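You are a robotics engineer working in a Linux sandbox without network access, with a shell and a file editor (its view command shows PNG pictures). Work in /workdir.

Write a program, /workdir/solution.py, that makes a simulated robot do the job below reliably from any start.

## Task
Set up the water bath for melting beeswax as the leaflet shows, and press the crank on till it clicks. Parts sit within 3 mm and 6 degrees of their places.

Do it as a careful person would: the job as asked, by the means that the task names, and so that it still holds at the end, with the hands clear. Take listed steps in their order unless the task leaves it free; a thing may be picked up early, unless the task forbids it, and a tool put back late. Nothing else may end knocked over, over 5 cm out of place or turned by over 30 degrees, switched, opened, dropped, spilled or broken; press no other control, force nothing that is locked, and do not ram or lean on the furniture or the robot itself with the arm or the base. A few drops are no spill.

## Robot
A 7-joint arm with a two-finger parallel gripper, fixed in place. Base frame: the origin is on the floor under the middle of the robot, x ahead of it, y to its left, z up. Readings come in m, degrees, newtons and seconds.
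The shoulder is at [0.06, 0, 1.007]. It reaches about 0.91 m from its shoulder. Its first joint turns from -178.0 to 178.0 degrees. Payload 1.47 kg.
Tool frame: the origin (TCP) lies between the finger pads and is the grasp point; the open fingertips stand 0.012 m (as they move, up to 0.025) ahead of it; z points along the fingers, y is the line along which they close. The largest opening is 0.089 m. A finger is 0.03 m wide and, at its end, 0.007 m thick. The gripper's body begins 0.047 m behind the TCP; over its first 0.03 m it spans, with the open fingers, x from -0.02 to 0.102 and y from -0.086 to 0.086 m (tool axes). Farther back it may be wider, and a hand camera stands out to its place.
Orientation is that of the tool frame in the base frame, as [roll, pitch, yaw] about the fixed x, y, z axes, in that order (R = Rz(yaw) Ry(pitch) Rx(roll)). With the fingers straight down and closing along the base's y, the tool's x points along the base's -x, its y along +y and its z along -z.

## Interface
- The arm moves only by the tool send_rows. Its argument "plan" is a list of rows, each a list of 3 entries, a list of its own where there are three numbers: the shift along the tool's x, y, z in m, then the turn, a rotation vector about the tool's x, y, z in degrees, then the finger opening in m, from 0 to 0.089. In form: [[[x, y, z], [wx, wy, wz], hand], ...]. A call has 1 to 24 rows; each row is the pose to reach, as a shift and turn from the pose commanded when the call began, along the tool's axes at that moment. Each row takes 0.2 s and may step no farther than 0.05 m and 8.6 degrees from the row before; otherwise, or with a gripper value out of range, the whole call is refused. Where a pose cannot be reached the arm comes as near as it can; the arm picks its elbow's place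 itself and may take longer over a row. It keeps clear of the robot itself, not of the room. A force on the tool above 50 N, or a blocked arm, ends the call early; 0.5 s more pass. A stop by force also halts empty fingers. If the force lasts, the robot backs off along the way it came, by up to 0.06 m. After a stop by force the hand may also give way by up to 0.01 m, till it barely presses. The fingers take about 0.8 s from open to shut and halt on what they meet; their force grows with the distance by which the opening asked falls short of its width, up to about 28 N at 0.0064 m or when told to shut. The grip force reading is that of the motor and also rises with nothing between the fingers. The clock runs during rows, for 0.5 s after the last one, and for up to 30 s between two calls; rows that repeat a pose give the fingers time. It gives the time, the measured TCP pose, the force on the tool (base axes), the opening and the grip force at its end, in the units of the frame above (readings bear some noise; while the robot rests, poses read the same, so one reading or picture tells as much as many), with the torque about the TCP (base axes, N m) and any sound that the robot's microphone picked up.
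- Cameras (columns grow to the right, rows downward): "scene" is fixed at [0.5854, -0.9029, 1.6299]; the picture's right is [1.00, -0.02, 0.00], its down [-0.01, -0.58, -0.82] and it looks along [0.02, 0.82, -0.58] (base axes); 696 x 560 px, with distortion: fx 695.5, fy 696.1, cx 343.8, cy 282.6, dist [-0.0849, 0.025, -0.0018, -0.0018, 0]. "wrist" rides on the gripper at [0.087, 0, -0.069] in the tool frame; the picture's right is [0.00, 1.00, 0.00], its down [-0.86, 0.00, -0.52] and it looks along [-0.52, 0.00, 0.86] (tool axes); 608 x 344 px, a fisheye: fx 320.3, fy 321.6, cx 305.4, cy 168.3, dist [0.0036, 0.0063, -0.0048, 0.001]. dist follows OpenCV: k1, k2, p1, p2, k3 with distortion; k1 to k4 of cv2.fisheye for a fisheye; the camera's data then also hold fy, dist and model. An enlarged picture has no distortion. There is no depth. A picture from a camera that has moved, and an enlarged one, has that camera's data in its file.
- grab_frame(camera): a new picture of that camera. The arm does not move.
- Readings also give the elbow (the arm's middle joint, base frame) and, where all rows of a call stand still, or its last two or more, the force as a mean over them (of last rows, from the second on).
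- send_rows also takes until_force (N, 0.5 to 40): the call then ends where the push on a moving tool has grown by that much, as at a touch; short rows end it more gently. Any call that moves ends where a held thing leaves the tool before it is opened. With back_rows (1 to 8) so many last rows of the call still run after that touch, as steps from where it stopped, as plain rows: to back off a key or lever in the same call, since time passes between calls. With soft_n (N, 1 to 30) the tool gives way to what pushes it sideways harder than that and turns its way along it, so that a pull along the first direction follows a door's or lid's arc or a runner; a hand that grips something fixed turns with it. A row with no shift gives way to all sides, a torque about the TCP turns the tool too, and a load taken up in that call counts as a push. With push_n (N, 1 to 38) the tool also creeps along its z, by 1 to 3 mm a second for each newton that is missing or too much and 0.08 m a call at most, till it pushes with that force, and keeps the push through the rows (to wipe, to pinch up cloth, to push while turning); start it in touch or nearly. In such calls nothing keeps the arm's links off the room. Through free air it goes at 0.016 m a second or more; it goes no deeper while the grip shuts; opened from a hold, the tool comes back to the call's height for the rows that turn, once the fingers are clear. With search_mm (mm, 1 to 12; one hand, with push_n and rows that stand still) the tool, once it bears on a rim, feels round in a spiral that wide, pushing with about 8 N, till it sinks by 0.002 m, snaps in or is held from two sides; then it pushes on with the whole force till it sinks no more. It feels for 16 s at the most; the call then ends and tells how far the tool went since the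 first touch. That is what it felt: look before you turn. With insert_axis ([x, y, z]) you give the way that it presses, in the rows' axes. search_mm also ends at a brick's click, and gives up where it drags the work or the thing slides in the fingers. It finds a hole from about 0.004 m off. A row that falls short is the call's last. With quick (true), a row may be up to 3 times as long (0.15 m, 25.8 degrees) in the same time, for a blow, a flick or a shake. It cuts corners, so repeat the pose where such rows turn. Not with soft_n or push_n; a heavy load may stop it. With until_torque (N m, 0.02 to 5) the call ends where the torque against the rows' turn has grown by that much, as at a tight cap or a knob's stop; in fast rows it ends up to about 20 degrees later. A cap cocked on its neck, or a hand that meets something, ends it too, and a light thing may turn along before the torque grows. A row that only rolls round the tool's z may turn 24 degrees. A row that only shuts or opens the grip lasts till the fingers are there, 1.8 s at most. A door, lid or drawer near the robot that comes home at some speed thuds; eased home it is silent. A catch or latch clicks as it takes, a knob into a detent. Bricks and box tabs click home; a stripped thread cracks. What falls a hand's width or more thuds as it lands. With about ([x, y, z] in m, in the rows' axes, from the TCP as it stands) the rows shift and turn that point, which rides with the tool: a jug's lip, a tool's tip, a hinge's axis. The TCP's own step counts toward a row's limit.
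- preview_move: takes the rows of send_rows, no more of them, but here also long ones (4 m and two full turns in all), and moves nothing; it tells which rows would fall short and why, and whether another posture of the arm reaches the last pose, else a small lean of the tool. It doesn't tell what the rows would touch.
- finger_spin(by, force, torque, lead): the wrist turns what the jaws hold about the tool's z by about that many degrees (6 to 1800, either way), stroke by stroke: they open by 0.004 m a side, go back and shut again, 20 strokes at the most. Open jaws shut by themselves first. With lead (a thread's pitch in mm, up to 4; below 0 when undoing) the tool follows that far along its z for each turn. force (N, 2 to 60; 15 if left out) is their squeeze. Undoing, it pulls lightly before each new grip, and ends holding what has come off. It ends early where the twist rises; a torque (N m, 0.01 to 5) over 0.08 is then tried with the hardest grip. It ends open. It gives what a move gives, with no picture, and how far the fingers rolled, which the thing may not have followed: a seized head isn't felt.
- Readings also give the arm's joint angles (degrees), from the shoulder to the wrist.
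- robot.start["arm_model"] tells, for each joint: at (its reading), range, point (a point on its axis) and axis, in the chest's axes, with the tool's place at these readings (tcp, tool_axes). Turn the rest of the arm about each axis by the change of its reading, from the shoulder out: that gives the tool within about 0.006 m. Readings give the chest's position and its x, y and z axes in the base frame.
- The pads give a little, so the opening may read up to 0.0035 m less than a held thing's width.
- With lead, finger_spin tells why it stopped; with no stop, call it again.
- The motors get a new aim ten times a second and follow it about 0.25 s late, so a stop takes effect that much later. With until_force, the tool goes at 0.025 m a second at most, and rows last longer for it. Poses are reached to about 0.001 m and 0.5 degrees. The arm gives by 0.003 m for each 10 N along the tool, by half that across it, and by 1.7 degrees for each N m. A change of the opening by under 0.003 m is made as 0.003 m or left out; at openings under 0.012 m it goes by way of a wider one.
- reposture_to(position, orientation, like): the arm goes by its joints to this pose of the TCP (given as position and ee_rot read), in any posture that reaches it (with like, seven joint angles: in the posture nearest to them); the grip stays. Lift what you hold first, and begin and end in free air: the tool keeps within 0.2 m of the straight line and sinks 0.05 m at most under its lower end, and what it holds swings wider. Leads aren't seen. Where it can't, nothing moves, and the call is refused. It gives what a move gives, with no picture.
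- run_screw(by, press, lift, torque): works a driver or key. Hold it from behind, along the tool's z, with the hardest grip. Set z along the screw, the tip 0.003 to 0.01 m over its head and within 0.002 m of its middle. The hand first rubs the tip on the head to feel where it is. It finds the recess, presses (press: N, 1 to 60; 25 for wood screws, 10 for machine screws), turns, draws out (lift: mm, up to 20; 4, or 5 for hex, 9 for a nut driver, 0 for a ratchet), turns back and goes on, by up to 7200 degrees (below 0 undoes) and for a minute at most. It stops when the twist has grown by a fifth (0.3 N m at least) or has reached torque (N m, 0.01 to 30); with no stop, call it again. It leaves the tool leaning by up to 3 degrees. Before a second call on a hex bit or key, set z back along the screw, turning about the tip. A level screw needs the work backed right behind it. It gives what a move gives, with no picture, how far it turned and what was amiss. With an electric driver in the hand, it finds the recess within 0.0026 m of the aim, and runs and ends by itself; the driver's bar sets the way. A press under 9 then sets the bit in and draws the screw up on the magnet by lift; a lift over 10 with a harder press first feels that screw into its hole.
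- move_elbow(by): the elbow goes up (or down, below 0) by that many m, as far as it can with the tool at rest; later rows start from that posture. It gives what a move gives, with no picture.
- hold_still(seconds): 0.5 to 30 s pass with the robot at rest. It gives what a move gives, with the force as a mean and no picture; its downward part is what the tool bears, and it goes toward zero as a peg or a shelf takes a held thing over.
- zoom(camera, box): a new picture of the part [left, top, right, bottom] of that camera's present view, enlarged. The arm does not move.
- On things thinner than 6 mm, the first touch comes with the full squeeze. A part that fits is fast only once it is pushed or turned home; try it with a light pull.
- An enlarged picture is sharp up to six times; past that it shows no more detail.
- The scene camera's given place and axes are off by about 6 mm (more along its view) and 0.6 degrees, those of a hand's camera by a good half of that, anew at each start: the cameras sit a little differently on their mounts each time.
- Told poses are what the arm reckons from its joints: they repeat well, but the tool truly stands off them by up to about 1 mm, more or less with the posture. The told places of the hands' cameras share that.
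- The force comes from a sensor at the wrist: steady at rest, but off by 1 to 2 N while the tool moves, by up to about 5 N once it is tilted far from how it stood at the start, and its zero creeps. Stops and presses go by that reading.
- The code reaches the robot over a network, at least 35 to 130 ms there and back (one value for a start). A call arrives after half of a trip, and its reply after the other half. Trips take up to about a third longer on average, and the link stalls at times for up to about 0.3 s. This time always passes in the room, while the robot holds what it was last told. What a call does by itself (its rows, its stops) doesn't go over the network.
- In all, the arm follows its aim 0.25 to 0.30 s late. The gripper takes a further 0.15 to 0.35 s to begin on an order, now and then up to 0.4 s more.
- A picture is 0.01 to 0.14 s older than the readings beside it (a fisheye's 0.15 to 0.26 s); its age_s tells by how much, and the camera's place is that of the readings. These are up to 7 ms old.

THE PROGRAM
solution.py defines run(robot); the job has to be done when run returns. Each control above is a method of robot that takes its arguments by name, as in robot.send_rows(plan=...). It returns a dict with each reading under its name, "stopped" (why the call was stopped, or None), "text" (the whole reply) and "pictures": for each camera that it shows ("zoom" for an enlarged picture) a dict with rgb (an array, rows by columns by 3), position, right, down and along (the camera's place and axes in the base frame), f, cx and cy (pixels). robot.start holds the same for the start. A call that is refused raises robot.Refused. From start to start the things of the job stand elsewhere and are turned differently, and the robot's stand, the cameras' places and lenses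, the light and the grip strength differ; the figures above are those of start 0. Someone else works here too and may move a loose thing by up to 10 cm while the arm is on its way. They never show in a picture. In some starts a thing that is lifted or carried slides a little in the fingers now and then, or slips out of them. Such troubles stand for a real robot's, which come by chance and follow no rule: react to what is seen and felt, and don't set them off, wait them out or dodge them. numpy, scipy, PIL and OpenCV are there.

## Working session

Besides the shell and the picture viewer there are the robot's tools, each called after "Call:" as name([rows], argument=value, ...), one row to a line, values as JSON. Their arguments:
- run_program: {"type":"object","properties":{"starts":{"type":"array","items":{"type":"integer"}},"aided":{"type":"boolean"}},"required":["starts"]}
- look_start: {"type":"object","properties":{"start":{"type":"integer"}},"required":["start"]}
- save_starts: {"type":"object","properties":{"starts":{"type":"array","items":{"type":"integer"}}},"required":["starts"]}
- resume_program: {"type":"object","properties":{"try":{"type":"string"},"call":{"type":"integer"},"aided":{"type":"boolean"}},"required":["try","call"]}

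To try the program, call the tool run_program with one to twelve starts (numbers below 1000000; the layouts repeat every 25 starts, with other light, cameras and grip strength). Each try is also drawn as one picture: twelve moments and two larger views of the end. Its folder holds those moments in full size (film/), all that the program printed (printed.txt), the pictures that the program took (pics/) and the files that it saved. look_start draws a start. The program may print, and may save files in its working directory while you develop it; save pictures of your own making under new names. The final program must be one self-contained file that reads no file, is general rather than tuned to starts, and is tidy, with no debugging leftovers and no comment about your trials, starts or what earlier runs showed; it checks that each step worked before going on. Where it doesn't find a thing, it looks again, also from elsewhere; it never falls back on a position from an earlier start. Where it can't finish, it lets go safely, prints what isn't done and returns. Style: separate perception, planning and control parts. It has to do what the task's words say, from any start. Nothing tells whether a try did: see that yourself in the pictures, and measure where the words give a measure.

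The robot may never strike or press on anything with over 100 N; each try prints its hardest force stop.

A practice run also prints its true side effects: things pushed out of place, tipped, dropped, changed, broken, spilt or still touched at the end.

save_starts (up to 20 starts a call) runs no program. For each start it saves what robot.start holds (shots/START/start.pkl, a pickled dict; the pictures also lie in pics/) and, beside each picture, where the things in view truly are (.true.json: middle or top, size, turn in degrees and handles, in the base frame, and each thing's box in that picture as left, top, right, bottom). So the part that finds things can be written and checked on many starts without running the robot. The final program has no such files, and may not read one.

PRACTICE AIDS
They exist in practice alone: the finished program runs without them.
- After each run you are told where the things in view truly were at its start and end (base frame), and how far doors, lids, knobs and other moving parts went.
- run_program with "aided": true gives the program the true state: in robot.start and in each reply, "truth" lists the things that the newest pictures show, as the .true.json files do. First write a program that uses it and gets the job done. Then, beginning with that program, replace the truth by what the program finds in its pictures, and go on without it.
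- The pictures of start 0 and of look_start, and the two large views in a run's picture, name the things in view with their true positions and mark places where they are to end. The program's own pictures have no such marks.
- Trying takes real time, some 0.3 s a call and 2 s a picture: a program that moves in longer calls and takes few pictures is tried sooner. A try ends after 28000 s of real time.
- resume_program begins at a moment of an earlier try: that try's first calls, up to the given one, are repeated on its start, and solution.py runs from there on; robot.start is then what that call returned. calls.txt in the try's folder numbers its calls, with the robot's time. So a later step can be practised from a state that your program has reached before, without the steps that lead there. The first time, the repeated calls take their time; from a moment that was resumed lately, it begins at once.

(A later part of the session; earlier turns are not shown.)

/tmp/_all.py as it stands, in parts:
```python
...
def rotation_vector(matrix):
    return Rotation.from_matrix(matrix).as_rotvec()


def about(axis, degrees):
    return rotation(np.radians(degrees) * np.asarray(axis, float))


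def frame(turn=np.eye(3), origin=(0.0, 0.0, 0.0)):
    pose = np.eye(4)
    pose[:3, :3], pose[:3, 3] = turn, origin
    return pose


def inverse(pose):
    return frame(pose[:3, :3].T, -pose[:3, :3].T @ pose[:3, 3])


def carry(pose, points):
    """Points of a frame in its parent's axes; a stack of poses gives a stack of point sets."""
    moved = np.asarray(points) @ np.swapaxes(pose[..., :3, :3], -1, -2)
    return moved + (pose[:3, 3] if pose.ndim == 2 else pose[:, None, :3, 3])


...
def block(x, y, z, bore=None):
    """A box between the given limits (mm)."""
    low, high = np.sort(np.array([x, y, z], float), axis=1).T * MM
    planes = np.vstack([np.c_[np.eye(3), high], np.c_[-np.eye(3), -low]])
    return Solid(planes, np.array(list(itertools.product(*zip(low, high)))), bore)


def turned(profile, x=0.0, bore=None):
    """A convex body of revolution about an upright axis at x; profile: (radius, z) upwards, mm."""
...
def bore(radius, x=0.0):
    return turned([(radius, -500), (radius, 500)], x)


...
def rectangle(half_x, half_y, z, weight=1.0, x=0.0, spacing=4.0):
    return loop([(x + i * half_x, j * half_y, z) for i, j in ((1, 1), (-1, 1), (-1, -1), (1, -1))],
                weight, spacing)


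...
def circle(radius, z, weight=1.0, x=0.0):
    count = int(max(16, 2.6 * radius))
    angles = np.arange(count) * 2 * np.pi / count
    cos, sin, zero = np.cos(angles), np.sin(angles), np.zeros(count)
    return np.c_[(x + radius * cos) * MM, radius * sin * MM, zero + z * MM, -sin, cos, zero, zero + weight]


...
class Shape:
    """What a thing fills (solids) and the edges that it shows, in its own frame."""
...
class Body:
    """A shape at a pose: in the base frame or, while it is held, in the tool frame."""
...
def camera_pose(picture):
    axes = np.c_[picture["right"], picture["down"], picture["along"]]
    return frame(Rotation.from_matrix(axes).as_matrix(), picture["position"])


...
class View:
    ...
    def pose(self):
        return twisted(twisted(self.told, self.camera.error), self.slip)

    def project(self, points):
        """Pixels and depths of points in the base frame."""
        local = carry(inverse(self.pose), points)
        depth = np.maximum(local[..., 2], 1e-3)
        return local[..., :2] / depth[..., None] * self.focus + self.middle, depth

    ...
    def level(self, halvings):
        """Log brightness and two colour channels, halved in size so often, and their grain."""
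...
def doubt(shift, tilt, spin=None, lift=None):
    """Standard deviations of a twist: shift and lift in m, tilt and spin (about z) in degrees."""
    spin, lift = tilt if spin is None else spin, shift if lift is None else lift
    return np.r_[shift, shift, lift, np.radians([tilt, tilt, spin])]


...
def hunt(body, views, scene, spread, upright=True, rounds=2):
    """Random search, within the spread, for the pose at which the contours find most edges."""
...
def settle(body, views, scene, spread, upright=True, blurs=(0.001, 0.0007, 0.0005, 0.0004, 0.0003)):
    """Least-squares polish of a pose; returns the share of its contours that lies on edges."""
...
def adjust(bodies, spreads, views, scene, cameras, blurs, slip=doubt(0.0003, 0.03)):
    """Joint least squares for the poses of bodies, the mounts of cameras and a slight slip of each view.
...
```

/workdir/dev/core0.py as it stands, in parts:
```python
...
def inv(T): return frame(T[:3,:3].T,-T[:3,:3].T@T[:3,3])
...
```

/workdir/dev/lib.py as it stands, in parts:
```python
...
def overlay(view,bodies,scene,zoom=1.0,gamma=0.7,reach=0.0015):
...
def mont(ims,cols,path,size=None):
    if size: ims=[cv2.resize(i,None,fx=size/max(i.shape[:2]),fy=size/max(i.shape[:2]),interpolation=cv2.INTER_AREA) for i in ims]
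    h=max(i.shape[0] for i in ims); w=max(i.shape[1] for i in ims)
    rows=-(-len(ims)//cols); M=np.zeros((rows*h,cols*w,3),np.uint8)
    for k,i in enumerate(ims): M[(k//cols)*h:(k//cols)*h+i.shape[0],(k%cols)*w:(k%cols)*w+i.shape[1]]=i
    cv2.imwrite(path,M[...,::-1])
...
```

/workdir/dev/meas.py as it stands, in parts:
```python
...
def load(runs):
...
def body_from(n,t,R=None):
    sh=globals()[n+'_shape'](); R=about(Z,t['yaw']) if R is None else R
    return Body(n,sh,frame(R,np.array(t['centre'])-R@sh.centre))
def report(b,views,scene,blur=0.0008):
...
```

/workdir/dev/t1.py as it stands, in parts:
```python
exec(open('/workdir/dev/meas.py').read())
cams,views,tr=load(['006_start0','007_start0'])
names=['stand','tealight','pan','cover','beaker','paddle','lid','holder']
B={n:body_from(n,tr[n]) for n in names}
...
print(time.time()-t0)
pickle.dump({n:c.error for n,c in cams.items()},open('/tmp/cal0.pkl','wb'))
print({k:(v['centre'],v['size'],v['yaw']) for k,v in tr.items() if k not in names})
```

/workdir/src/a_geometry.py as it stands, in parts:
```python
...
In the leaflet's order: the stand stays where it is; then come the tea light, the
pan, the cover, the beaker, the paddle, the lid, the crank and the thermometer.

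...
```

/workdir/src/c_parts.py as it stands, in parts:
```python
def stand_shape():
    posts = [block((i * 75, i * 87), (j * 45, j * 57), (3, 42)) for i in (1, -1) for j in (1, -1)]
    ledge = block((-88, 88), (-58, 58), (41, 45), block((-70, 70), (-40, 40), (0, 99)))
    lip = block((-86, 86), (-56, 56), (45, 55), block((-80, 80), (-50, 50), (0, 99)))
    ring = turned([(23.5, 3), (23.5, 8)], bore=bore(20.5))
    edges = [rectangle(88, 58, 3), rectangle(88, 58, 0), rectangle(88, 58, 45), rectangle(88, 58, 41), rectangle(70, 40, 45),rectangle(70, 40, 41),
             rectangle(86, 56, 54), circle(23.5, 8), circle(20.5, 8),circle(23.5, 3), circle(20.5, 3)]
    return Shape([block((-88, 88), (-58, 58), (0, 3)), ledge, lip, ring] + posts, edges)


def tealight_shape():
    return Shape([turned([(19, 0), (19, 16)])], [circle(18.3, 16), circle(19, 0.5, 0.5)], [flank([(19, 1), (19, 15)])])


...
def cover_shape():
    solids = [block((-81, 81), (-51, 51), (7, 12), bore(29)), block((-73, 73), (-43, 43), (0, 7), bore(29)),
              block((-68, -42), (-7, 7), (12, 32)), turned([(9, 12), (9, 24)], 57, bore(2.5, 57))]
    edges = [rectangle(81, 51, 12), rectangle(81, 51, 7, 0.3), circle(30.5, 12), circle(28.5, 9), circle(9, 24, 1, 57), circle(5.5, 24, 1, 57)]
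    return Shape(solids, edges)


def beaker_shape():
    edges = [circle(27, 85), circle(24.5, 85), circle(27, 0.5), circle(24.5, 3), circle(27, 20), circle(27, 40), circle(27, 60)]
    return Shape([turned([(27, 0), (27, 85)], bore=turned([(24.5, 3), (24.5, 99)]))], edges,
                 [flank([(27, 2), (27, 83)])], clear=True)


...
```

```bash
cd /workdir; cat > dev/t2.py <<'EOF'
exec(open('/workdir/dev/meas.py').read())
cams,views,tr=load(['006_start0','007_start0'])
for n,e in pickle.load(open('/tmp/cal0.pkl','rb')).items(): cams[n].error=e
names=['stand','tealight','pan','cover','beaker','paddle','lid','holder']
B={n:body_from(n,tr[n]) for n in names}
B['crank']=body_from('crank',tr['crank'],about(Z,52)@about(X,90))
best=[]
for s in (90,-90):
    b=body_from('crank',tr['crank'],about(Z,52)@about(X,s)); hunt(b,views['crank'],[],doubt(0.002,6)); best.append((settle(b,views['crank'],[],doubt(.002,3)),s,b))
B['crank']=max(best)[2]; print([x[:2] for x in best])
best=[]
for s in (0,90,180,270):
    b=body_from('thermometer',tr['thermometer'],about(Z,116+s)@about(X,90)); hunt(b,views['thermometer'],[],doubt(0.002,3)); best.append((settle(b,views['thermometer'],[],doubt(.002,3)),s,b))
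B['thermometer']=max(best)[2]; print([x[:2] for x in best])
sc=list(B.values())
for n in names:
    hunt(B[n],views[n],sc,doubt(0.001,0.1,0.5,0.0002)); settle(B[n],views[n],sc,doubt(0.001,0.1,0.5,0.0002))
use=['tealight','pan','cover','paddle','lid','crank','thermometer']
allv=[v for n in use for v in views[n]]
t0=time.time()
adjust([B[n] for n in use],[doubt(0.001,0.05,0.5,0.0002)]*5+[doubt(0.002,3)]*2,allv,sc,list(cams.values()),[0.0008,0.0005,0.0004,0.0003])
print(time.time()-t0)
for c in cams.values(): print(c.error[:3]/MM,np.degrees(c.error[3:]))
for n in ('stand','beaker','holder'):
    adjust([B[n]],[doubt(0.001,0.05,0.5,0.0002)],views[n],sc,[],[0.0008,0.0005,0.0004,0.0003])
print('slips',np.array([np.r_[v.slip[:3]/MM,np.degrees(v.slip[3:])] for v in allv]).std(0))
pickle.dump(({n:c.error for n,c in cams.items()},{n:b.pose for n,b in B.items()},{n:[v.slip for v in vs] for n,vs in views.items()}),open('/tmp/state0.pkl','wb'))
for n in sys.argv[1:]:
    report(B[n],views[n],sc)
EOF
python3 dev/t2.py tealight pan cover beaker paddle lid crank thermometer holder
```

```text
[(np.float64(0.6374363038431802), 90), (np.float64(0.353876831134109), -90)]
[(np.float64(0.6041762681256884), 0), (np.float64(0.1051787801150155), 90), (np.float64(0.23235554234901773), 180), (np.float64(0.17876725825678133), 270)]
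1.4511473178863525
[ 0.6409 -3.4138 -5.5499] [ 0.1639 -0.3368  0.2901]
[ 3.4786 -1.8053 10.3007] [0.0958 0.1989 0.225 ]
slips [0.144  0.132  0.0894 0.0105 0.008  0.002 ]
-- tealight [0.4923 0.1537 0.7584] tilt 0.26 yaw -45.40 agree 0.92
    circ 0 18.3 16.0 n 329 sup 0.97 dr -0.06 dz -0.01 rms 0.07
    circ 0 19.0 0.5 n 152 sup 0.97 dr -0.01 dz 0.06 rms 0.05
    side 0 19.0 1.0 n 84 sup 0.77 dr -0.05 dz 0.00 rms 0.20
-- pan [0.5035 0.4026 0.7775] tilt 0.00 yaw -101.85 agree 0.73
    alongx 45.0 55.0 n 428 sup 0.77 dr 0.12 dz -0.27 rms 0.46
    alongx 48.0 0.0 n 152 sup 0.66 dr -0.16 dz -0.71 rms 0.35
    alongx 48.0 55.0 n 447 sup 0.91 dr 0.02 dz 0.15 rms 0.20
    alongy 75.0 55.0 n 246 sup 0.81 dr 0.09 dz -0.06 rms 0.45
    alongy 78.0 0.0 n 96 sup 0.73 dr -0.06 dz 0.52 rms 0.29
    alongy 78.0 55.0 n 263 sup 0.90 dr -0.03 dz 0.08 rms 0.26
    side 0 92.0 1.0 n 164 sup 0.77 dr -0.01 dz 0.00 rms 0.15
-- cover [0.8324 0.0852 0.7654] tilt 0.05 yaw 40.17 agree 0.71
    alongx 51.0 12.0 n 480 sup 0.89 dr 0.35 dz -1.63 rms 0.10
    alongx 51.0 7.0 n 40 sup 0.26 dr 1.06 dz -0.66 rms 0.07
    alongy 81.0 12.0 n 288 sup 0.97 dr 0.09 dz 0.06 rms 0.12
    alongy 81.0 7.0 n 24 sup 0.97 dr 0.12 dz -0.11 rms 0.11
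    circ 0 28.5 9.0 n 410 sup 0.81 dr -0.54 dz 0.60 rms 0.21
    circ 0 30.5 12.0 n 467 sup 0.75 dr -0.50 dz -0.30 rms 0.23
    circ 57 5.5 24.0 n 84 sup 0.91 dr 0.10 dz 0.25 rms 0.27
    circ 57 9.0 24.0 n 132 sup 0.85 dr 0.28 dz 0.29 rms 0.31
-- beaker [0.3421 0.3009 0.7928] tilt 0.21 yaw -173.79 agree 0.41
    circ 0 24.5 3.0 n 361 sup 0.39 dr -0.04 dz -0.40 rms 0.66
    circ 0 24.5 85.0 n 367 sup 0.53 dr -0.11 dz -0.12 rms 0.44
    circ 0 27.0 0.5 n 395 sup 0.40 dr -0.07 dz 0.22 rms 0.44
    circ 0 27.0 20.0 n 406 sup 0.23 dr 0.18 dz -0.15 rms 0.51
    circ 0 27.0 40.0 n 405 sup 0.27 dr 0.14 dz -0.06 rms 0.46
    circ 0 27.0 60.0 n 405 sup 0.31 dr 0.11 dz -0.01 rms 0.49
    circ 0 27.0 85.0 n 405 sup 0.74 dr -0.04 dz 0.01 rms 0.12
    side 0 27.0 1.0 n 409 sup 0.92 dr -0.02 dz 0.00 rms 0.14
-- paddle [0.4321 0.2139 0.8061] tilt 0.06 yaw -44.92 agree 0.91
    alongx 2.0 45.0 n 110 sup 0.96 dr 0.08 dz 0.05 rms 0.08
    alongy 2.0 45.0 n 115 sup 0.96 dr 0.09 dz -0.14 rms 0.08
    circ 0 2.4 112.0 n 88 sup 0.85 dr 0.14 dz 0.06 rms 0.21
    side 0 22.0 1.0 n 383 sup 0.93 dr -0.08 dz 0.00 rms 0.13
    side 0 4.0 1.0 n 332 sup 0.96 dr -0.14 dz 0.00 rms 0.10
-- lid [0.5348 0.0405 0.7581] tilt 0.05 yaw 39.84 agree 0.97
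    circ 0 28.5 16.0 n 518 sup 0.99 dr 0.04 dz 0.02 rms 0.05
    circ 0 28.5 6.0 n 225 sup 0.96 dr -0.04 dz -0.16 rms 0.08
    circ 0 4.7 16.0 n 112 sup 0.99 dr -0.09 dz 0.01 rms 0.05
    side 0 28.0 1.0 n 55 sup 0.84 dr -0.09 dz 0.00 rms 0.19
-- crank [0.5935 0.0035 0.7595] tilt 90.15 yaw 52.23 agree 0.82
    circ 0 11.0 0.0 n 136 sup 0.90 dr -0.03 dz -0.01 rms 0.17
    circ 0 11.0 18.0 n 118 sup 0.84 dr -0.02 dz 0.08 rms 0.19
    circ 0 9.5 20.0 n 114 sup 0.85 dr 0.03 dz -0.37 rms 0.21
    circ 40 4.5 29.0 n 64 sup 0.91 dr 0.39 dz 0.02 rms 0.14
    circ 40 7.5 26.0 n 79 sup 0.56 dr 0.04 dz 0.03 rms 0.33
    side 0 11.0 1.0 n 120 sup 0.89 dr 0.02 dz 0.00 rms 0.26
    side 40 7.0 0.95 n 23 sup 0.88 dr 0.18 dz 0.00 rms 0.17
    side 40 7.0 1.0 n 49 sup 0.93 dr 0.06 dz 0.00 rms 0.17
    side 40 8.0 1.0 n 41 sup 0.95 dr -0.07 dz 0.00 rms 0.12
-- thermometer [ 0.6843 -0.0499  0.7667] tilt 89.96 yaw 115.74 agree 0.67
    circ 0 16.0 66.0 n 53 sup 0.94 dr 0.16 dz -0.15 rms 0.17
    circ 0 17.5 56.0 n 202 sup 0.69 dr 0.12 dz -0.24 rms 0.34
    circ 0 17.5 66.0 n 181 sup 0.78 dr -0.05 dz -0.05 rms 0.35
    circ 0 5.0 47.0 n 92 sup 0.55 dr 0.18 dz 0.42 rms 0.53
    side 0 1.0 0.94 n 14 sup 0.78 dr 0.04 dz 0.00 rms 0.39
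    side 0 18.0 1.0 n 65 sup 0.67 dr 0.02 dz 0.00 rms 0.31
    side 0 2.0 0.94 n 14 sup 0.76 dr 0.09 dz 0.00 rms 0.37
    side 0 2.0 1.0 n 320 sup 0.81 dr -0.07 dz 0.00 rms 0.22
    side 0 5.0 1.0 n 36 sup 0.61 dr -0.14 dz 0.00 rms 0.62
-- holder [ 0.7258 -0.0796  0.7777] tilt 0.05 yaw -45.23 agree 0.88
    circ 0 29.0 4.0 n 389 sup 0.97 dr 0.02 dz -0.00 rms 0.07
    circ 0 30.0 3.0 n 395 sup 0.83 dr -0.15 dz -0.39 rms 0.25
    circ 0 5.0 55.0 n 96 sup 0.91 dr -0.12 dz 0.12 rms 0.11
    circ 0 8.0 55.0 n 120 sup 0.96 dr 0.02 dz 0.03 rms 0.07
    side 0 8.0 1.0 n 330 sup 0.90 dr -0.06 dz 0.00 rms 0.16
```

```bash
cd /workdir; cat > dev/st0.py <<'EOF'
exec(open('/workdir/dev/meas.py').read())
cams,views,tr=load(['006_start0','007_start0'])
ce,bp,sl=pickle.load(open('/tmp/state0.pkl','rb'))
for n,e in ce.items(): cams[n].error=e
B={n:Body(n,globals()[n+'_shape'](),p) for n,p in bp.items()}; sc=list(B.values())
for n,vs in views.items():
    for v,s in zip(vs,sl[n]): v.slip=s
def ortho(view,T,ur,vr,res=0.1,gamma=0.6,grid=5):
    u=np.arange(ur[0],ur[1],res); v=np.arange(vr[1],vr[0],-res)
    U,V=np.meshgrid(u,v); P=carry(T,np.c_[U.ravel(),V.ravel(),0*U.ravel()]*MM)
    px=view.project(P)[0].reshape(U.shape+(2,)).astype(np.float32)
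    im=cv2.remap((255*(view.rgb/255.)**gamma).astype(np.uint8),px,None,cv2.INTER_CUBIC)
    for x in np.arange(np.ceil(ur[0]/grid)*grid,ur[1],grid):
        c=int(round((x-ur[0])/res)); im[::6,min(c,im.shape[1]-1)]=(255,255,0)
        if x%(2*grid)==0: cv2.putText(im,'%d'%x,(c+2,12),0,0.4,(0,255,255),1)
    for y in np.arange(np.ceil(vr[0]/grid)*grid,vr[1],grid):
        r=int(round((vr[1]-y)/res)); im[min(r,im.shape[0]-1),::6]=(255,255,0)
        if y%(2*grid)==0: cv2.putText(im,'%d'%y,(2,r-2),0,0.4,(0,255,255),1)
    return im
def plane(o,u,v): return frame(np.c_[u,v,np.cross(u,v)],np.array(o)*MM)
EOF
cat > dev/t3.py <<'EOF'
exec(open('/workdir/dev/st0.py').read())
S=B['stand'].pose
for v in views['stand']: print(carry(inverse(S),v.pose[:3,3])/MM)
v=views['stand']
ims=[ortho(v[5],S@plane([88,0,0],Y,Z),(-65,-15),(-5,75),0.1,0.5),ortho(v[5],S@plane([88,0,0],Y,Z),(15,65),(-5,75),0.1,0.5),
 ortho(v[0],S@plane([0,0,55],X,Y),(45,95),(-15,65),0.1,0.5)]
mont(ims,3,'pics/a.png')
mont([overlay(views['cover'][5],[B['cover']],sc),overlay(views['beaker'][5],[B['beaker']],sc)],2,'pics/b.png')
EOF
python3 dev/t3.py
```

```text
[ -5.2862   9.8819 271.7794]
[ 125.2559 -123.2239  197.3857]
[ -87.0898 -153.1151  197.5746]
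[169.6582  45.1712 196.9478]
[-169.7626  -46.4803  198.3384]
[1107.9694  -88.7471  871.0539]
```

View /workdir/pics/a.png

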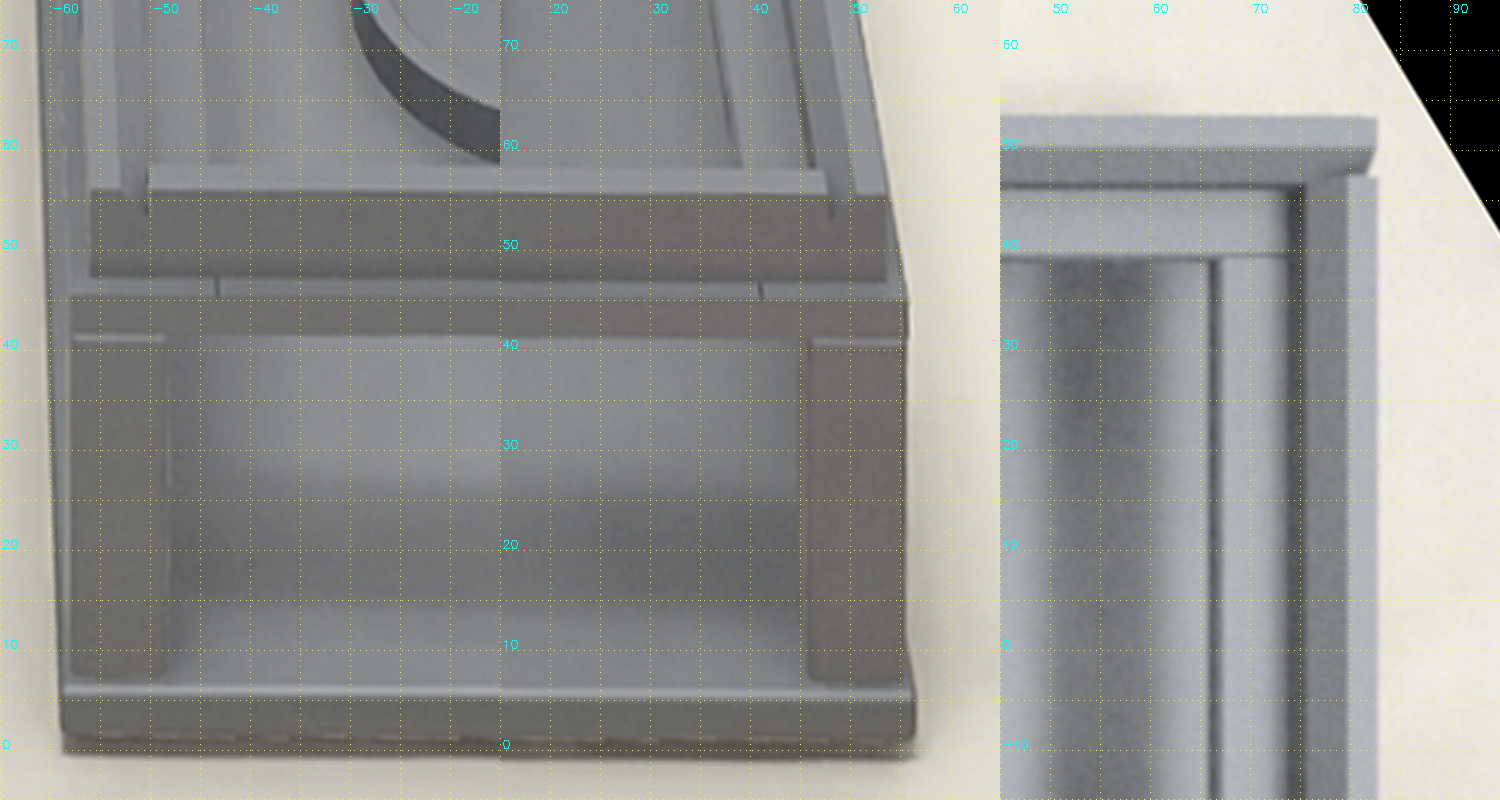

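View /workdir/pics/b.png

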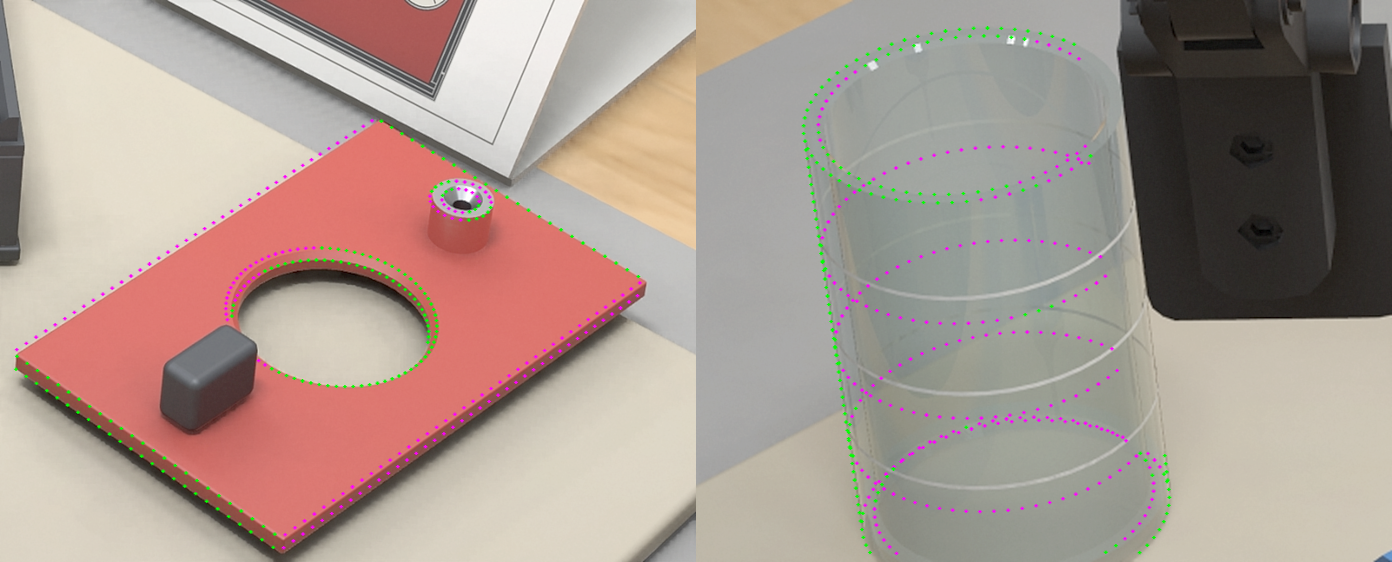

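```bash
cd /workdir; python3 - <<'EOF'
s=open('src/c_parts.py').read()
a=s.index('def stand_shape'); b=s.index('def tealight_shape')
s=s[:a]+'''def stand_shape():
    posts = [block((i * 77, i * 87), (j * 47, j * 57), (6, 41)) for i in (1, -1) for j in (1, -1)]
    ledge = block((-87, 87), (-57, 57), (41, 45), block((-71, 71), (-41, 41), (0, 99)))
    lip = block((-85, 85), (-55, 55), (45, 55), block((-81, 81), (-51, 51), (0, 99)))
    ring = turned([(23.5, 6), (23.5, 11)], bore=bore(20.5))
    edges = [rectangle(87.7, 57.7, 5.7), rectangle(87.7, 57.7, 0.3), rectangle(87, 57, 45), rectangle(87, 57, 41), rectangle(71, 41, 45),rectangle(71, 41, 41),
             rectangle(85, 55, 55), rectangle(82, 52, 55), circle(23.5, 11), circle(20.5, 11),circle(23.5, 6), circle(20.5, 6)]
    return Shape([block((-88, 88), (-58, 58), (0, 6)), ledge, lip, ring] + posts, edges)


'''+s[b:]
s=s.replace("circle(24.5, 3), circle(27, 20), circle(27, 40), circle(27, 60)","circle(24, 4), circle(27, 25), circle(27, 45), circle(27, 65)").replace("circle(24.5, 85)","circle(24, 85)")
s=s.replace("(7, 12), bore(29))","(6, 11), bore(28))").replace("(0, 7), bore(29)","(0, 6), bore(28)").replace("(12, 32)","(11, 32)").replace("turned([(9, 12), (9, 24)]","turned([(9, 11), (9, 23)]")
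s=s.replace("rectangle(81, 51, 12), rectangle(81, 51, 7, 0.3), circle(30.5, 12), circle(28.5, 9), circle(9, 24, 1, 57), circle(5.5, 24, 1, 57)","rectangle(81, 51, 11), rectangle(81, 51, 6, 0.3), circle(30, 11), circle(28, 8.5), circle(9, 23, 1, 57), circle(5.5, 23, 1, 57)")
open('src/c_parts.py','w').write(s)
EOF
python3 dev/t2.py stand cover beaker | tail -32
cat > dev/t3.py <<'EOF'
exec(open('/workdir/dev/st0.py').read())
S=B['stand'].pose; C=B['cover'].pose
def sweep(vs,T,ur,vr,wr,res=0.1):
    u=np.arange(ur[0],ur[1],res); v=np.arange(vr[1],vr[0],-res); U,V=np.meshgrid(u,v); tot=0
    for view in vs:
        img=view.level(0)[0]
        for Tk in T:
            acc=0
            for w in np.linspace(*wr,15):
                px=view.project(carry(Tk,np.c_[U.ravel(),V.ravel(),w+0*U.ravel()]*MM))[0].reshape(U.shape+(2,)).astype(np.float32)
                acc=acc+cv2.remap(img,px,None,cv2.INTER_LINEAR)[...,0]
            acc=cv2.GaussianBlur(acc/15,(0,0),1.0); g=np.hypot(cv2.Sobel(acc,cv2.CV_32F,1,0),cv2.Sobel(acc,cv2.CV_32F,0,1))
            tot=tot+g/(g+0.15)
    im=np.repeat((255*(tot/tot.max())**1.5).astype(np.uint8)[...,None],3,2)
    for x in np.arange(ur[0],ur[1],2):
        c=int(round((x-ur[0])/res)); im[::8,c]=(255,255,0); cv2.putText(im,'%d'%x,(c+1,12),0,0.35,(0,255,255),1)
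    for y in np.arange(vr[0]+2,vr[1],2):
        r=int(round((vr[1]-y)/res)); im[r,::8]=(255,255,0); cv2.putText(im,'%d'%y,(2,r-2),0,0.35,(0,255,255),1)
    return im
ims=[sweep(views['stand'],[S@plane([0,0,0],Y,Z),S@plane([0,0,0],-Y,Z)],(38,62),(36,60),(-35,35),0.05),
sweep(views['stand'],[S@plane([0,0,0],X,Z),S@plane([0,0,0],-X,Z)],(68,92),(36,60),(-25,25),0.05),
ortho(views['cover'][0],C@plane([0,0,32],X,Y),(-80,-32),(-24,24),0.1,0.6)]
mont(ims,3,'pics/a.png')
EOF
python3 dev/t3.py
```

```text
    alongx 52.0 55.0 n 466 sup 0.82 dr -0.02 dz -0.06 rms 0.23
    alongx 55.0 55.0 n 486 sup 0.90 dr 0.15 dz -0.43 rms 0.20
    alongx 57.0 41.0 n 123 sup 0.79 dr 0.01 dz 0.65 rms 0.26
    alongx 57.0 45.0 n 293 sup 0.86 dr -0.03 dz 0.43 rms 0.22
    alongy 71.0 41.0 n 139 sup 0.22 dr 0.93 dz 0.10 rms 0.93
    alongy 71.0 45.0 n 220 sup 0.67 dr 0.42 dz 0.05 rms 0.48
    alongy 82.0 55.0 n 293 sup 0.75 dr -0.02 dz -0.03 rms 0.36
    alongy 85.0 55.0 n 288 sup 0.92 dr 0.09 dz -0.32 rms 0.19
    alongy 87.0 41.0 n 140 sup 0.78 dr 0.03 dz 0.42 rms 0.32
    alongy 87.0 45.0 n 142 sup 0.73 dr 0.07 dz 0.47 rms 0.37
    circ 0 20.5 11.0 n 308 sup 0.72 dr -0.20 dz -0.36 rms 0.40
    circ 0 20.5 6.0 n 186 sup 0.85 dr -0.47 dz 1.01 rms 0.23
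    circ 0 23.5 11.0 n 349 sup 0.70 dr -0.02 dz 0.20 rms 0.49
    circ 0 23.5 6.0 n 128 sup 0.87 dr 0.16 dz 0.50 rms 0.30
-- cover [0.8324 0.0852 0.7664] tilt 0.03 yaw 40.17 agree 0.89
    alongx 51.0 11.0 n 480 sup 0.92 dr 0.26 dz -1.29 rms 0.08
    alongx 51.0 6.0 n 40 sup 0.41 dr 0.86 dz -0.54 rms 0.07
    alongy 81.0 11.0 n 288 sup 0.98 dr 0.07 dz 0.04 rms 0.07
    alongy 81.0 6.0 n 24 sup 0.96 dr 0.15 dz -0.13 rms 0.11
    circ 0 28.0 8.5 n 397 sup 0.97 dr -0.09 dz 0.24 rms 0.14
    circ 0 30.0 11.0 n 461 sup 0.95 dr -0.07 dz -0.11 rms 0.17
    circ 57 5.5 23.0 n 84 sup 0.89 dr 0.10 dz 0.28 rms 0.32
    circ 57 9.0 23.0 n 132 sup 0.83 dr 0.25 dz 0.00 rms 0.38
-- beaker [0.3422 0.301  0.7928] tilt 0.04 yaw -173.54 agree 0.58
    circ 0 24.0 4.0 n 358 sup 0.53 dr -0.19 dz 0.60 rms 0.23
    circ 0 24.0 85.0 n 361 sup 0.55 dr -0.03 dz -0.35 rms 0.48
    circ 0 27.0 0.5 n 395 sup 0.41 dr -0.00 dz 0.31 rms 0.40
    circ 0 27.0 25.0 n 405 sup 0.59 dr 0.14 dz -0.01 rms 0.29
    circ 0 27.0 45.0 n 405 sup 0.65 dr 0.09 dz 0.04 rms 0.25
    circ 0 27.0 65.0 n 405 sup 0.73 dr 0.06 dz 0.06 rms 0.27
    circ 0 27.0 85.0 n 405 sup 0.73 dr 0.00 dz -0.11 rms 0.19
    side 0 27.0 1.0 n 409 sup 0.92 dr 0.02 dz 0.00 rms 0.15
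```

View /workdir/pics/a.png

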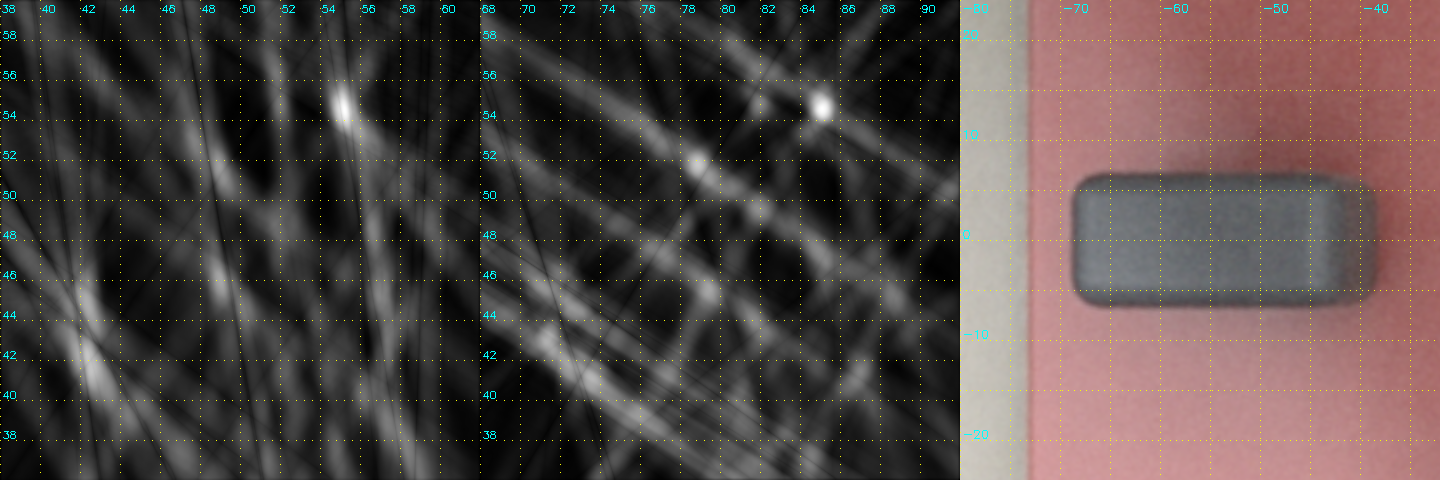

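```bash
cd /workdir; cat > dev/t3.py <<'EOF'
exec(open('/workdir/dev/st0.py').read())
h=views['hand']; print([(round(v.opening,4),(carry(inverse(v.tool),v.pose[:3,3])/MM).round()) for v in h])
ims=[ortho(h[1],h[1].tool@plane([-14,0,0],Y,Z),(-10,100),(-90,35),0.25,0.45,10),ortho(h[3],h[3].tool@plane([-14,0,0],Y,Z),(-10,100),(-90,35),0.25,0.45,10),ortho(h[4],h[4].tool@plane([-14,0,0],Y,Z),(-10,100),(-90,35),0.25,0.45,10),
ortho(views['arm'][0],h[0].tool@plane([0,0,0],X,Z),(-150,150),(-320,35),0.7,0.6,20)]
mont(ims,4,'pics/a.png')
f=views['fingers']
def tipz(w): return 0.012+np.sqrt(0.055**2-(w/2-0.00899)**2)-0.042039
ims=[]
for i in (0,2,3):
    v=f[i]; w=v.opening
    ims.append(ortho(v,v.tool@plane([0,w/2/MM,tipz(w)/MM],X,Z),(-22,22),(-46,6),0.1,0.35,5))
v=f[0]; ims.append(ortho(v,v.tool@plane([15,v.opening/2/MM,tipz(v.opening)/MM],Y,Z),(-14,30),(-46,6),0.1,0.35,5))
mont(ims,4,'pics/b.png')
EOF
python3 dev/t3.py
```

```text
[(0.0888, array([  70.,  692., -626.])), (0.0888, array([-691.,   73., -627.])), (0.0568, array([-691.,   73., -627.])), (0.0348, array([-693.,   67., -626.])), (0.0148, array([-691.,   73., -627.])), (0.0, array([-693.,   67., -627.])), (0.0, array([  72.,  692., -627.])), (0.03, array([-538., -441., -627.])), (0.0884, array([ 538.,  441., -626.]))]
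```

View /workdir/pics/a.png

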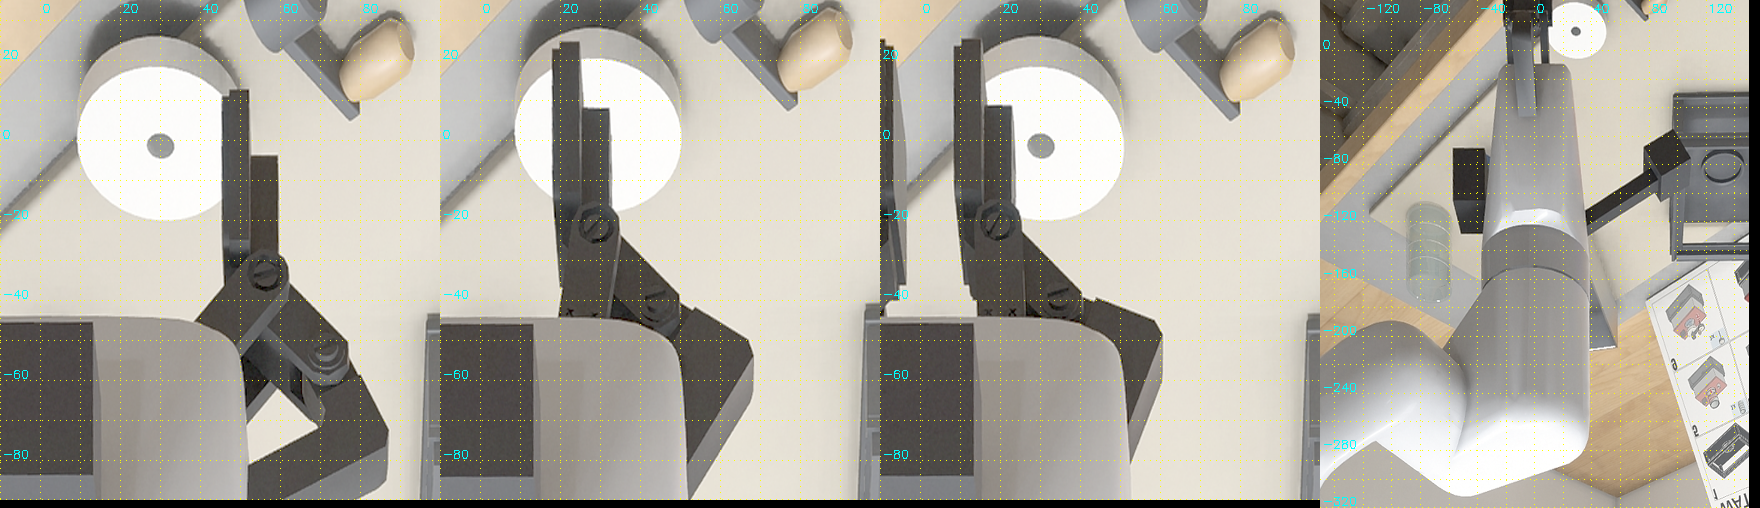

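View /workdir/pics/b.png

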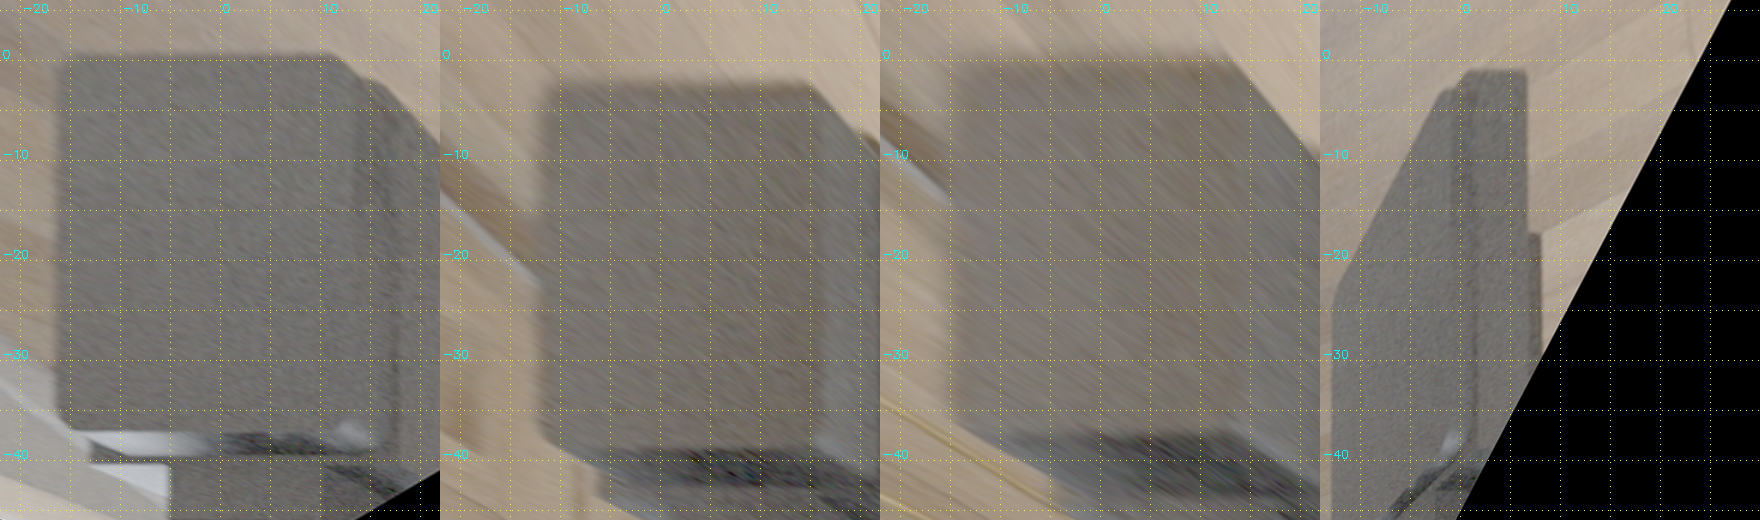

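```bash
cd /workdir; cat > dev/t3.py <<'EOF'
exec(open('/workdir/dev/st0.py').read())
rows=[]
for n,vs in views.items():
    for v in vs:
        if v.camera.name=='wrist':
            M=inverse(v.tool)@v.told
            rows.append(np.r_[M[:3,3]/MM,np.degrees(rotation_vector(M[:3,:3]@np.linalg.inv(np.c_[[0,1,0],[-0.8564,0,-0.5163],[-0.5163,0,0.8564]])))])
            if n=='fingers': print(n,v.opening,rows[-1])
rows=np.array(rows); print(rows.mean(0),rows.std(0))
for s in (0,1,2,3,25):
    d=pickle.load(open(f'shots/{s}/start.pkl','rb'))
    T=frame(Rotation.from_euler('xyz',d['ee_rot'],degrees=True).as_matrix(),d['position'])
    M=inverse(T)@camera_pose(d['pictures']['wrist']); print(s,M[:3,3]/MM,M[:3,2],d['pictures']['wrist']['cx'],d['pictures']['wrist']['dist'])
f=views['fingers']
mont([(255*(f[i].rgb/255.)**0.5).astype(np.uint8) for i in (0,1,2,3,4,5)],3,'pics/a.png',500)
EOF
python3 dev/t3.py
```

```text
fingers 0.0888 [ 86.8203  -0.9202 -68.8471  -0.0883  -0.0794  -0.0212]
fingers 0.0888 [ 87.6235   0.3418 -68.9472   0.006   -0.0843   0.0104]
fingers 0.0568 [ 87.6235   0.3418 -68.9472  -0.0022  -0.0921  -0.0143]
fingers 0.0348 [ 87.8222  -0.2939 -69.0468   0.006   -0.0921  -0.0111]
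fingers 0.0148 [ 87.624    0.3418 -69.2472  -0.0007  -0.0872  -0.0196]
fingers 0.0 [ 87.7205   0.3058 -69.247    0.0012  -0.0951  -0.0276]
fingers 0.0 [ 86.9202  -0.8727 -69.447   -0.0957  -0.0794  -0.0036]
fingers 0.03 [ 87.2362   0.7071 -69.0478   0.0448  -0.1284   0.019 ]
fingers 0.0884 [ 85.9871  -0.9307 -68.9972  -0.0928  -0.0697   0.0177]
[ 86.8798  -0.0562 -69.0221  -0.0141  -0.0669  -0.0219] [0.6183 0.7123 0.2893 0.0497 0.0572 0.0348]
0 [ 86.5   1.  -69.1] [-0.5163 -0.0005  0.8564] 305.4 [ 0.0036  0.0063 -0.0048  0.001 ]
1 [ 86.4794  -0.8    -69.151 ] [-0.5165 -0.001   0.8563] 305.4 [ 0.0036  0.0063 -0.0048  0.001 ]
2 [ 87.8  -0.4 -69.4] [-0.5178  0.0003  0.8555] 305.4 [ 0.0036  0.0063 -0.0048  0.001 ]
3 [ 86.3013  -0.7703 -69.2988] [-0.5176  0.0012  0.8556] 305.4 [ 0.0036  0.0063 -0.0048  0.001 ]
25 [ 86.2006   0.2496 -68.9   ] [-0.5183  0.0014  0.8552] 305.4 [ 0.0036  0.0063 -0.0048  0.001 ]
```

View /workdir/pics/a.png

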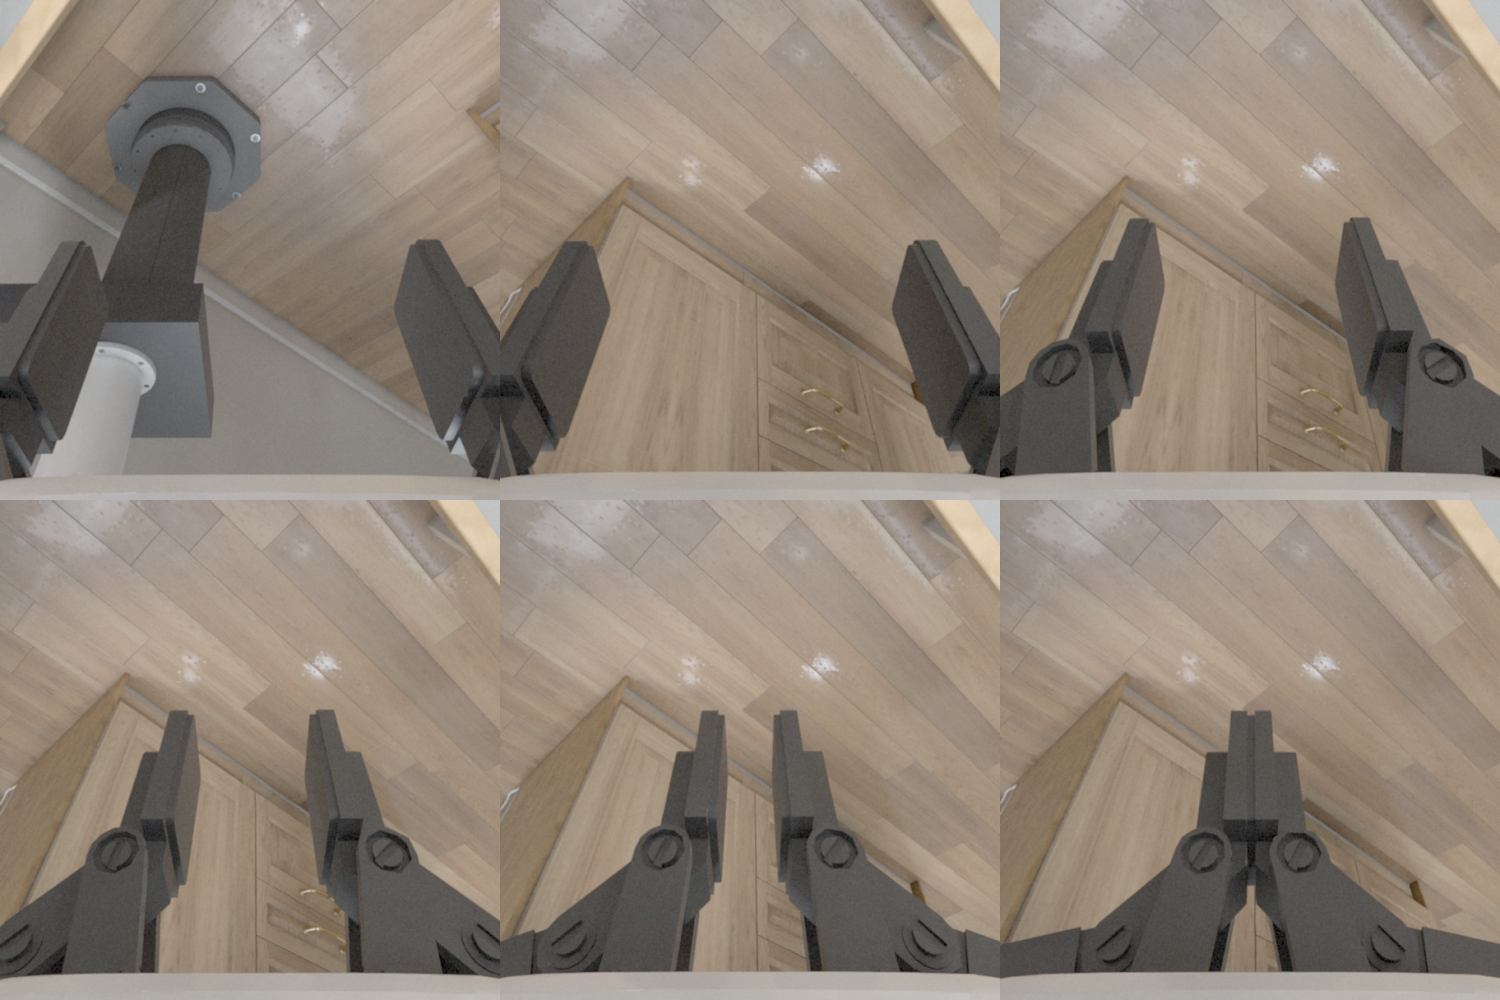

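```bash
cd /workdir; cat > dev/t4.py <<'EOF'
exec(open('/workdir/dev/st0.py').read())
for n in ('stand','pan','paddle','lid'):
    print(n,[ ((v.told[:3,3]-carry(v.tool,[0.087,0,-0.069]))/MM).round(1).tolist() for v in views[n] if v.camera.name=='wrist'])
use=['stand','tealight','pan','cover','paddle','lid','crank','holder','beaker']
allv=[v for n in use for v in views[n] if v.camera.name=='wrist']
for mode in (0,1):
    if mode:
        for v in allv:
            old=v.pose; v.told[:3,3]=carry(v.tool,[0.087,0,-0.069]); v.slip[:3]=0; v.slip[:3]=(old[:3,3]-v.pose[:3,3])@old[:3,:3]
    adjust([B[n] for n in use],[doubt(0.002,0.02,0.5,0.0005)]*6+[doubt(0.002,3)]+[doubt(0.002,0.02,0.5,0.0005)]*2,allv,sc,[cams['wrist']],[0.0008,0.0005,0.0004,0.0003,0.0003],doubt(0.0006,0.03))
    print(mode,'slips',np.array([np.r_[v.slip[:3]/MM,np.degrees(v.slip[3:])] for v in allv]).std(0),cams['wrist'].error[:3]/MM,np.degrees(cams['wrist'].error[3:]))
    print([(n,((B[n].centre-tr[n]['centre'])/MM).round(1).tolist()) for n in use])
EOF
python3 dev/t4.py
```

```text
stand [[-0.2, 0.8, -0.2], [0.2, 1.1, 0.3], [0.6, 1.1, 0.1], [0.3, 1.0, 0.1], [0.3, 0.9, 0.5]]
pan [[-0.2, 0.9, -0.0], [0.2, 0.8, 0.0], [0.2, 1.1, -0.1], [0.5, 1.0, 0.2], [0.0, 1.2, 0.2]]
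paddle [[0.2, 0.5, -0.0], [0.4, 0.9, 0.3], [0.1, 1.2, 0.1], [0.3, 0.6, -0.1], [-0.1, 1.2, 0.2]]
lid [[-0.1, 0.7, 0.1], [0.1, 1.2, 0.3], [0.3, 1.1, -0.1], [0.5, 0.8, 0.3], [-0.1, 1.0, 0.1]]
0 slips [0.1351 0.1986 0.3434 0.0056 0.0028 0.0029] [ 0.6904 -3.568  -5.7062] [ 0.1458 -0.3447  0.3031]
[('stand', [0.4, 1.6, -0.3]), ('tealight', [0.4, 0.8, 0.3]), ('pan', [0.4, 0.8, -0.6]), ('cover', [0.6, 1.1, 0.6]), ('paddle', [0.1, 1.0, 0.1]), ('lid', [-0.2, 0.7, 0.1]), ('crank', [0.5, 0.8, -0.5]), ('holder', [0.9, 1.5, -0.3]), ('beaker', [0.3, 0.9, -0.4])]
1 slips [0.1677 0.1866 0.3629 0.0056 0.0031 0.0036] [ 0.7362 -3.2986 -5.717 ] [ 0.1411 -0.3494  0.2976]
[('stand', [0.1, 0.6, -0.2]), ('tealight', [0.1, -0.1, 0.4]), ('pan', [0.2, -0.1, -0.6]), ('cover', [0.4, 0.1, 0.7]), ('paddle', [-0.1, 0.1, 0.1]), ('lid', [-0.4, -0.3, 0.2]), ('crank', [0.3, -0.1, -0.5]), ('holder', [0.7, 0.5, -0.2]), ('beaker', [0.1, -0.0, -0.4])]
```

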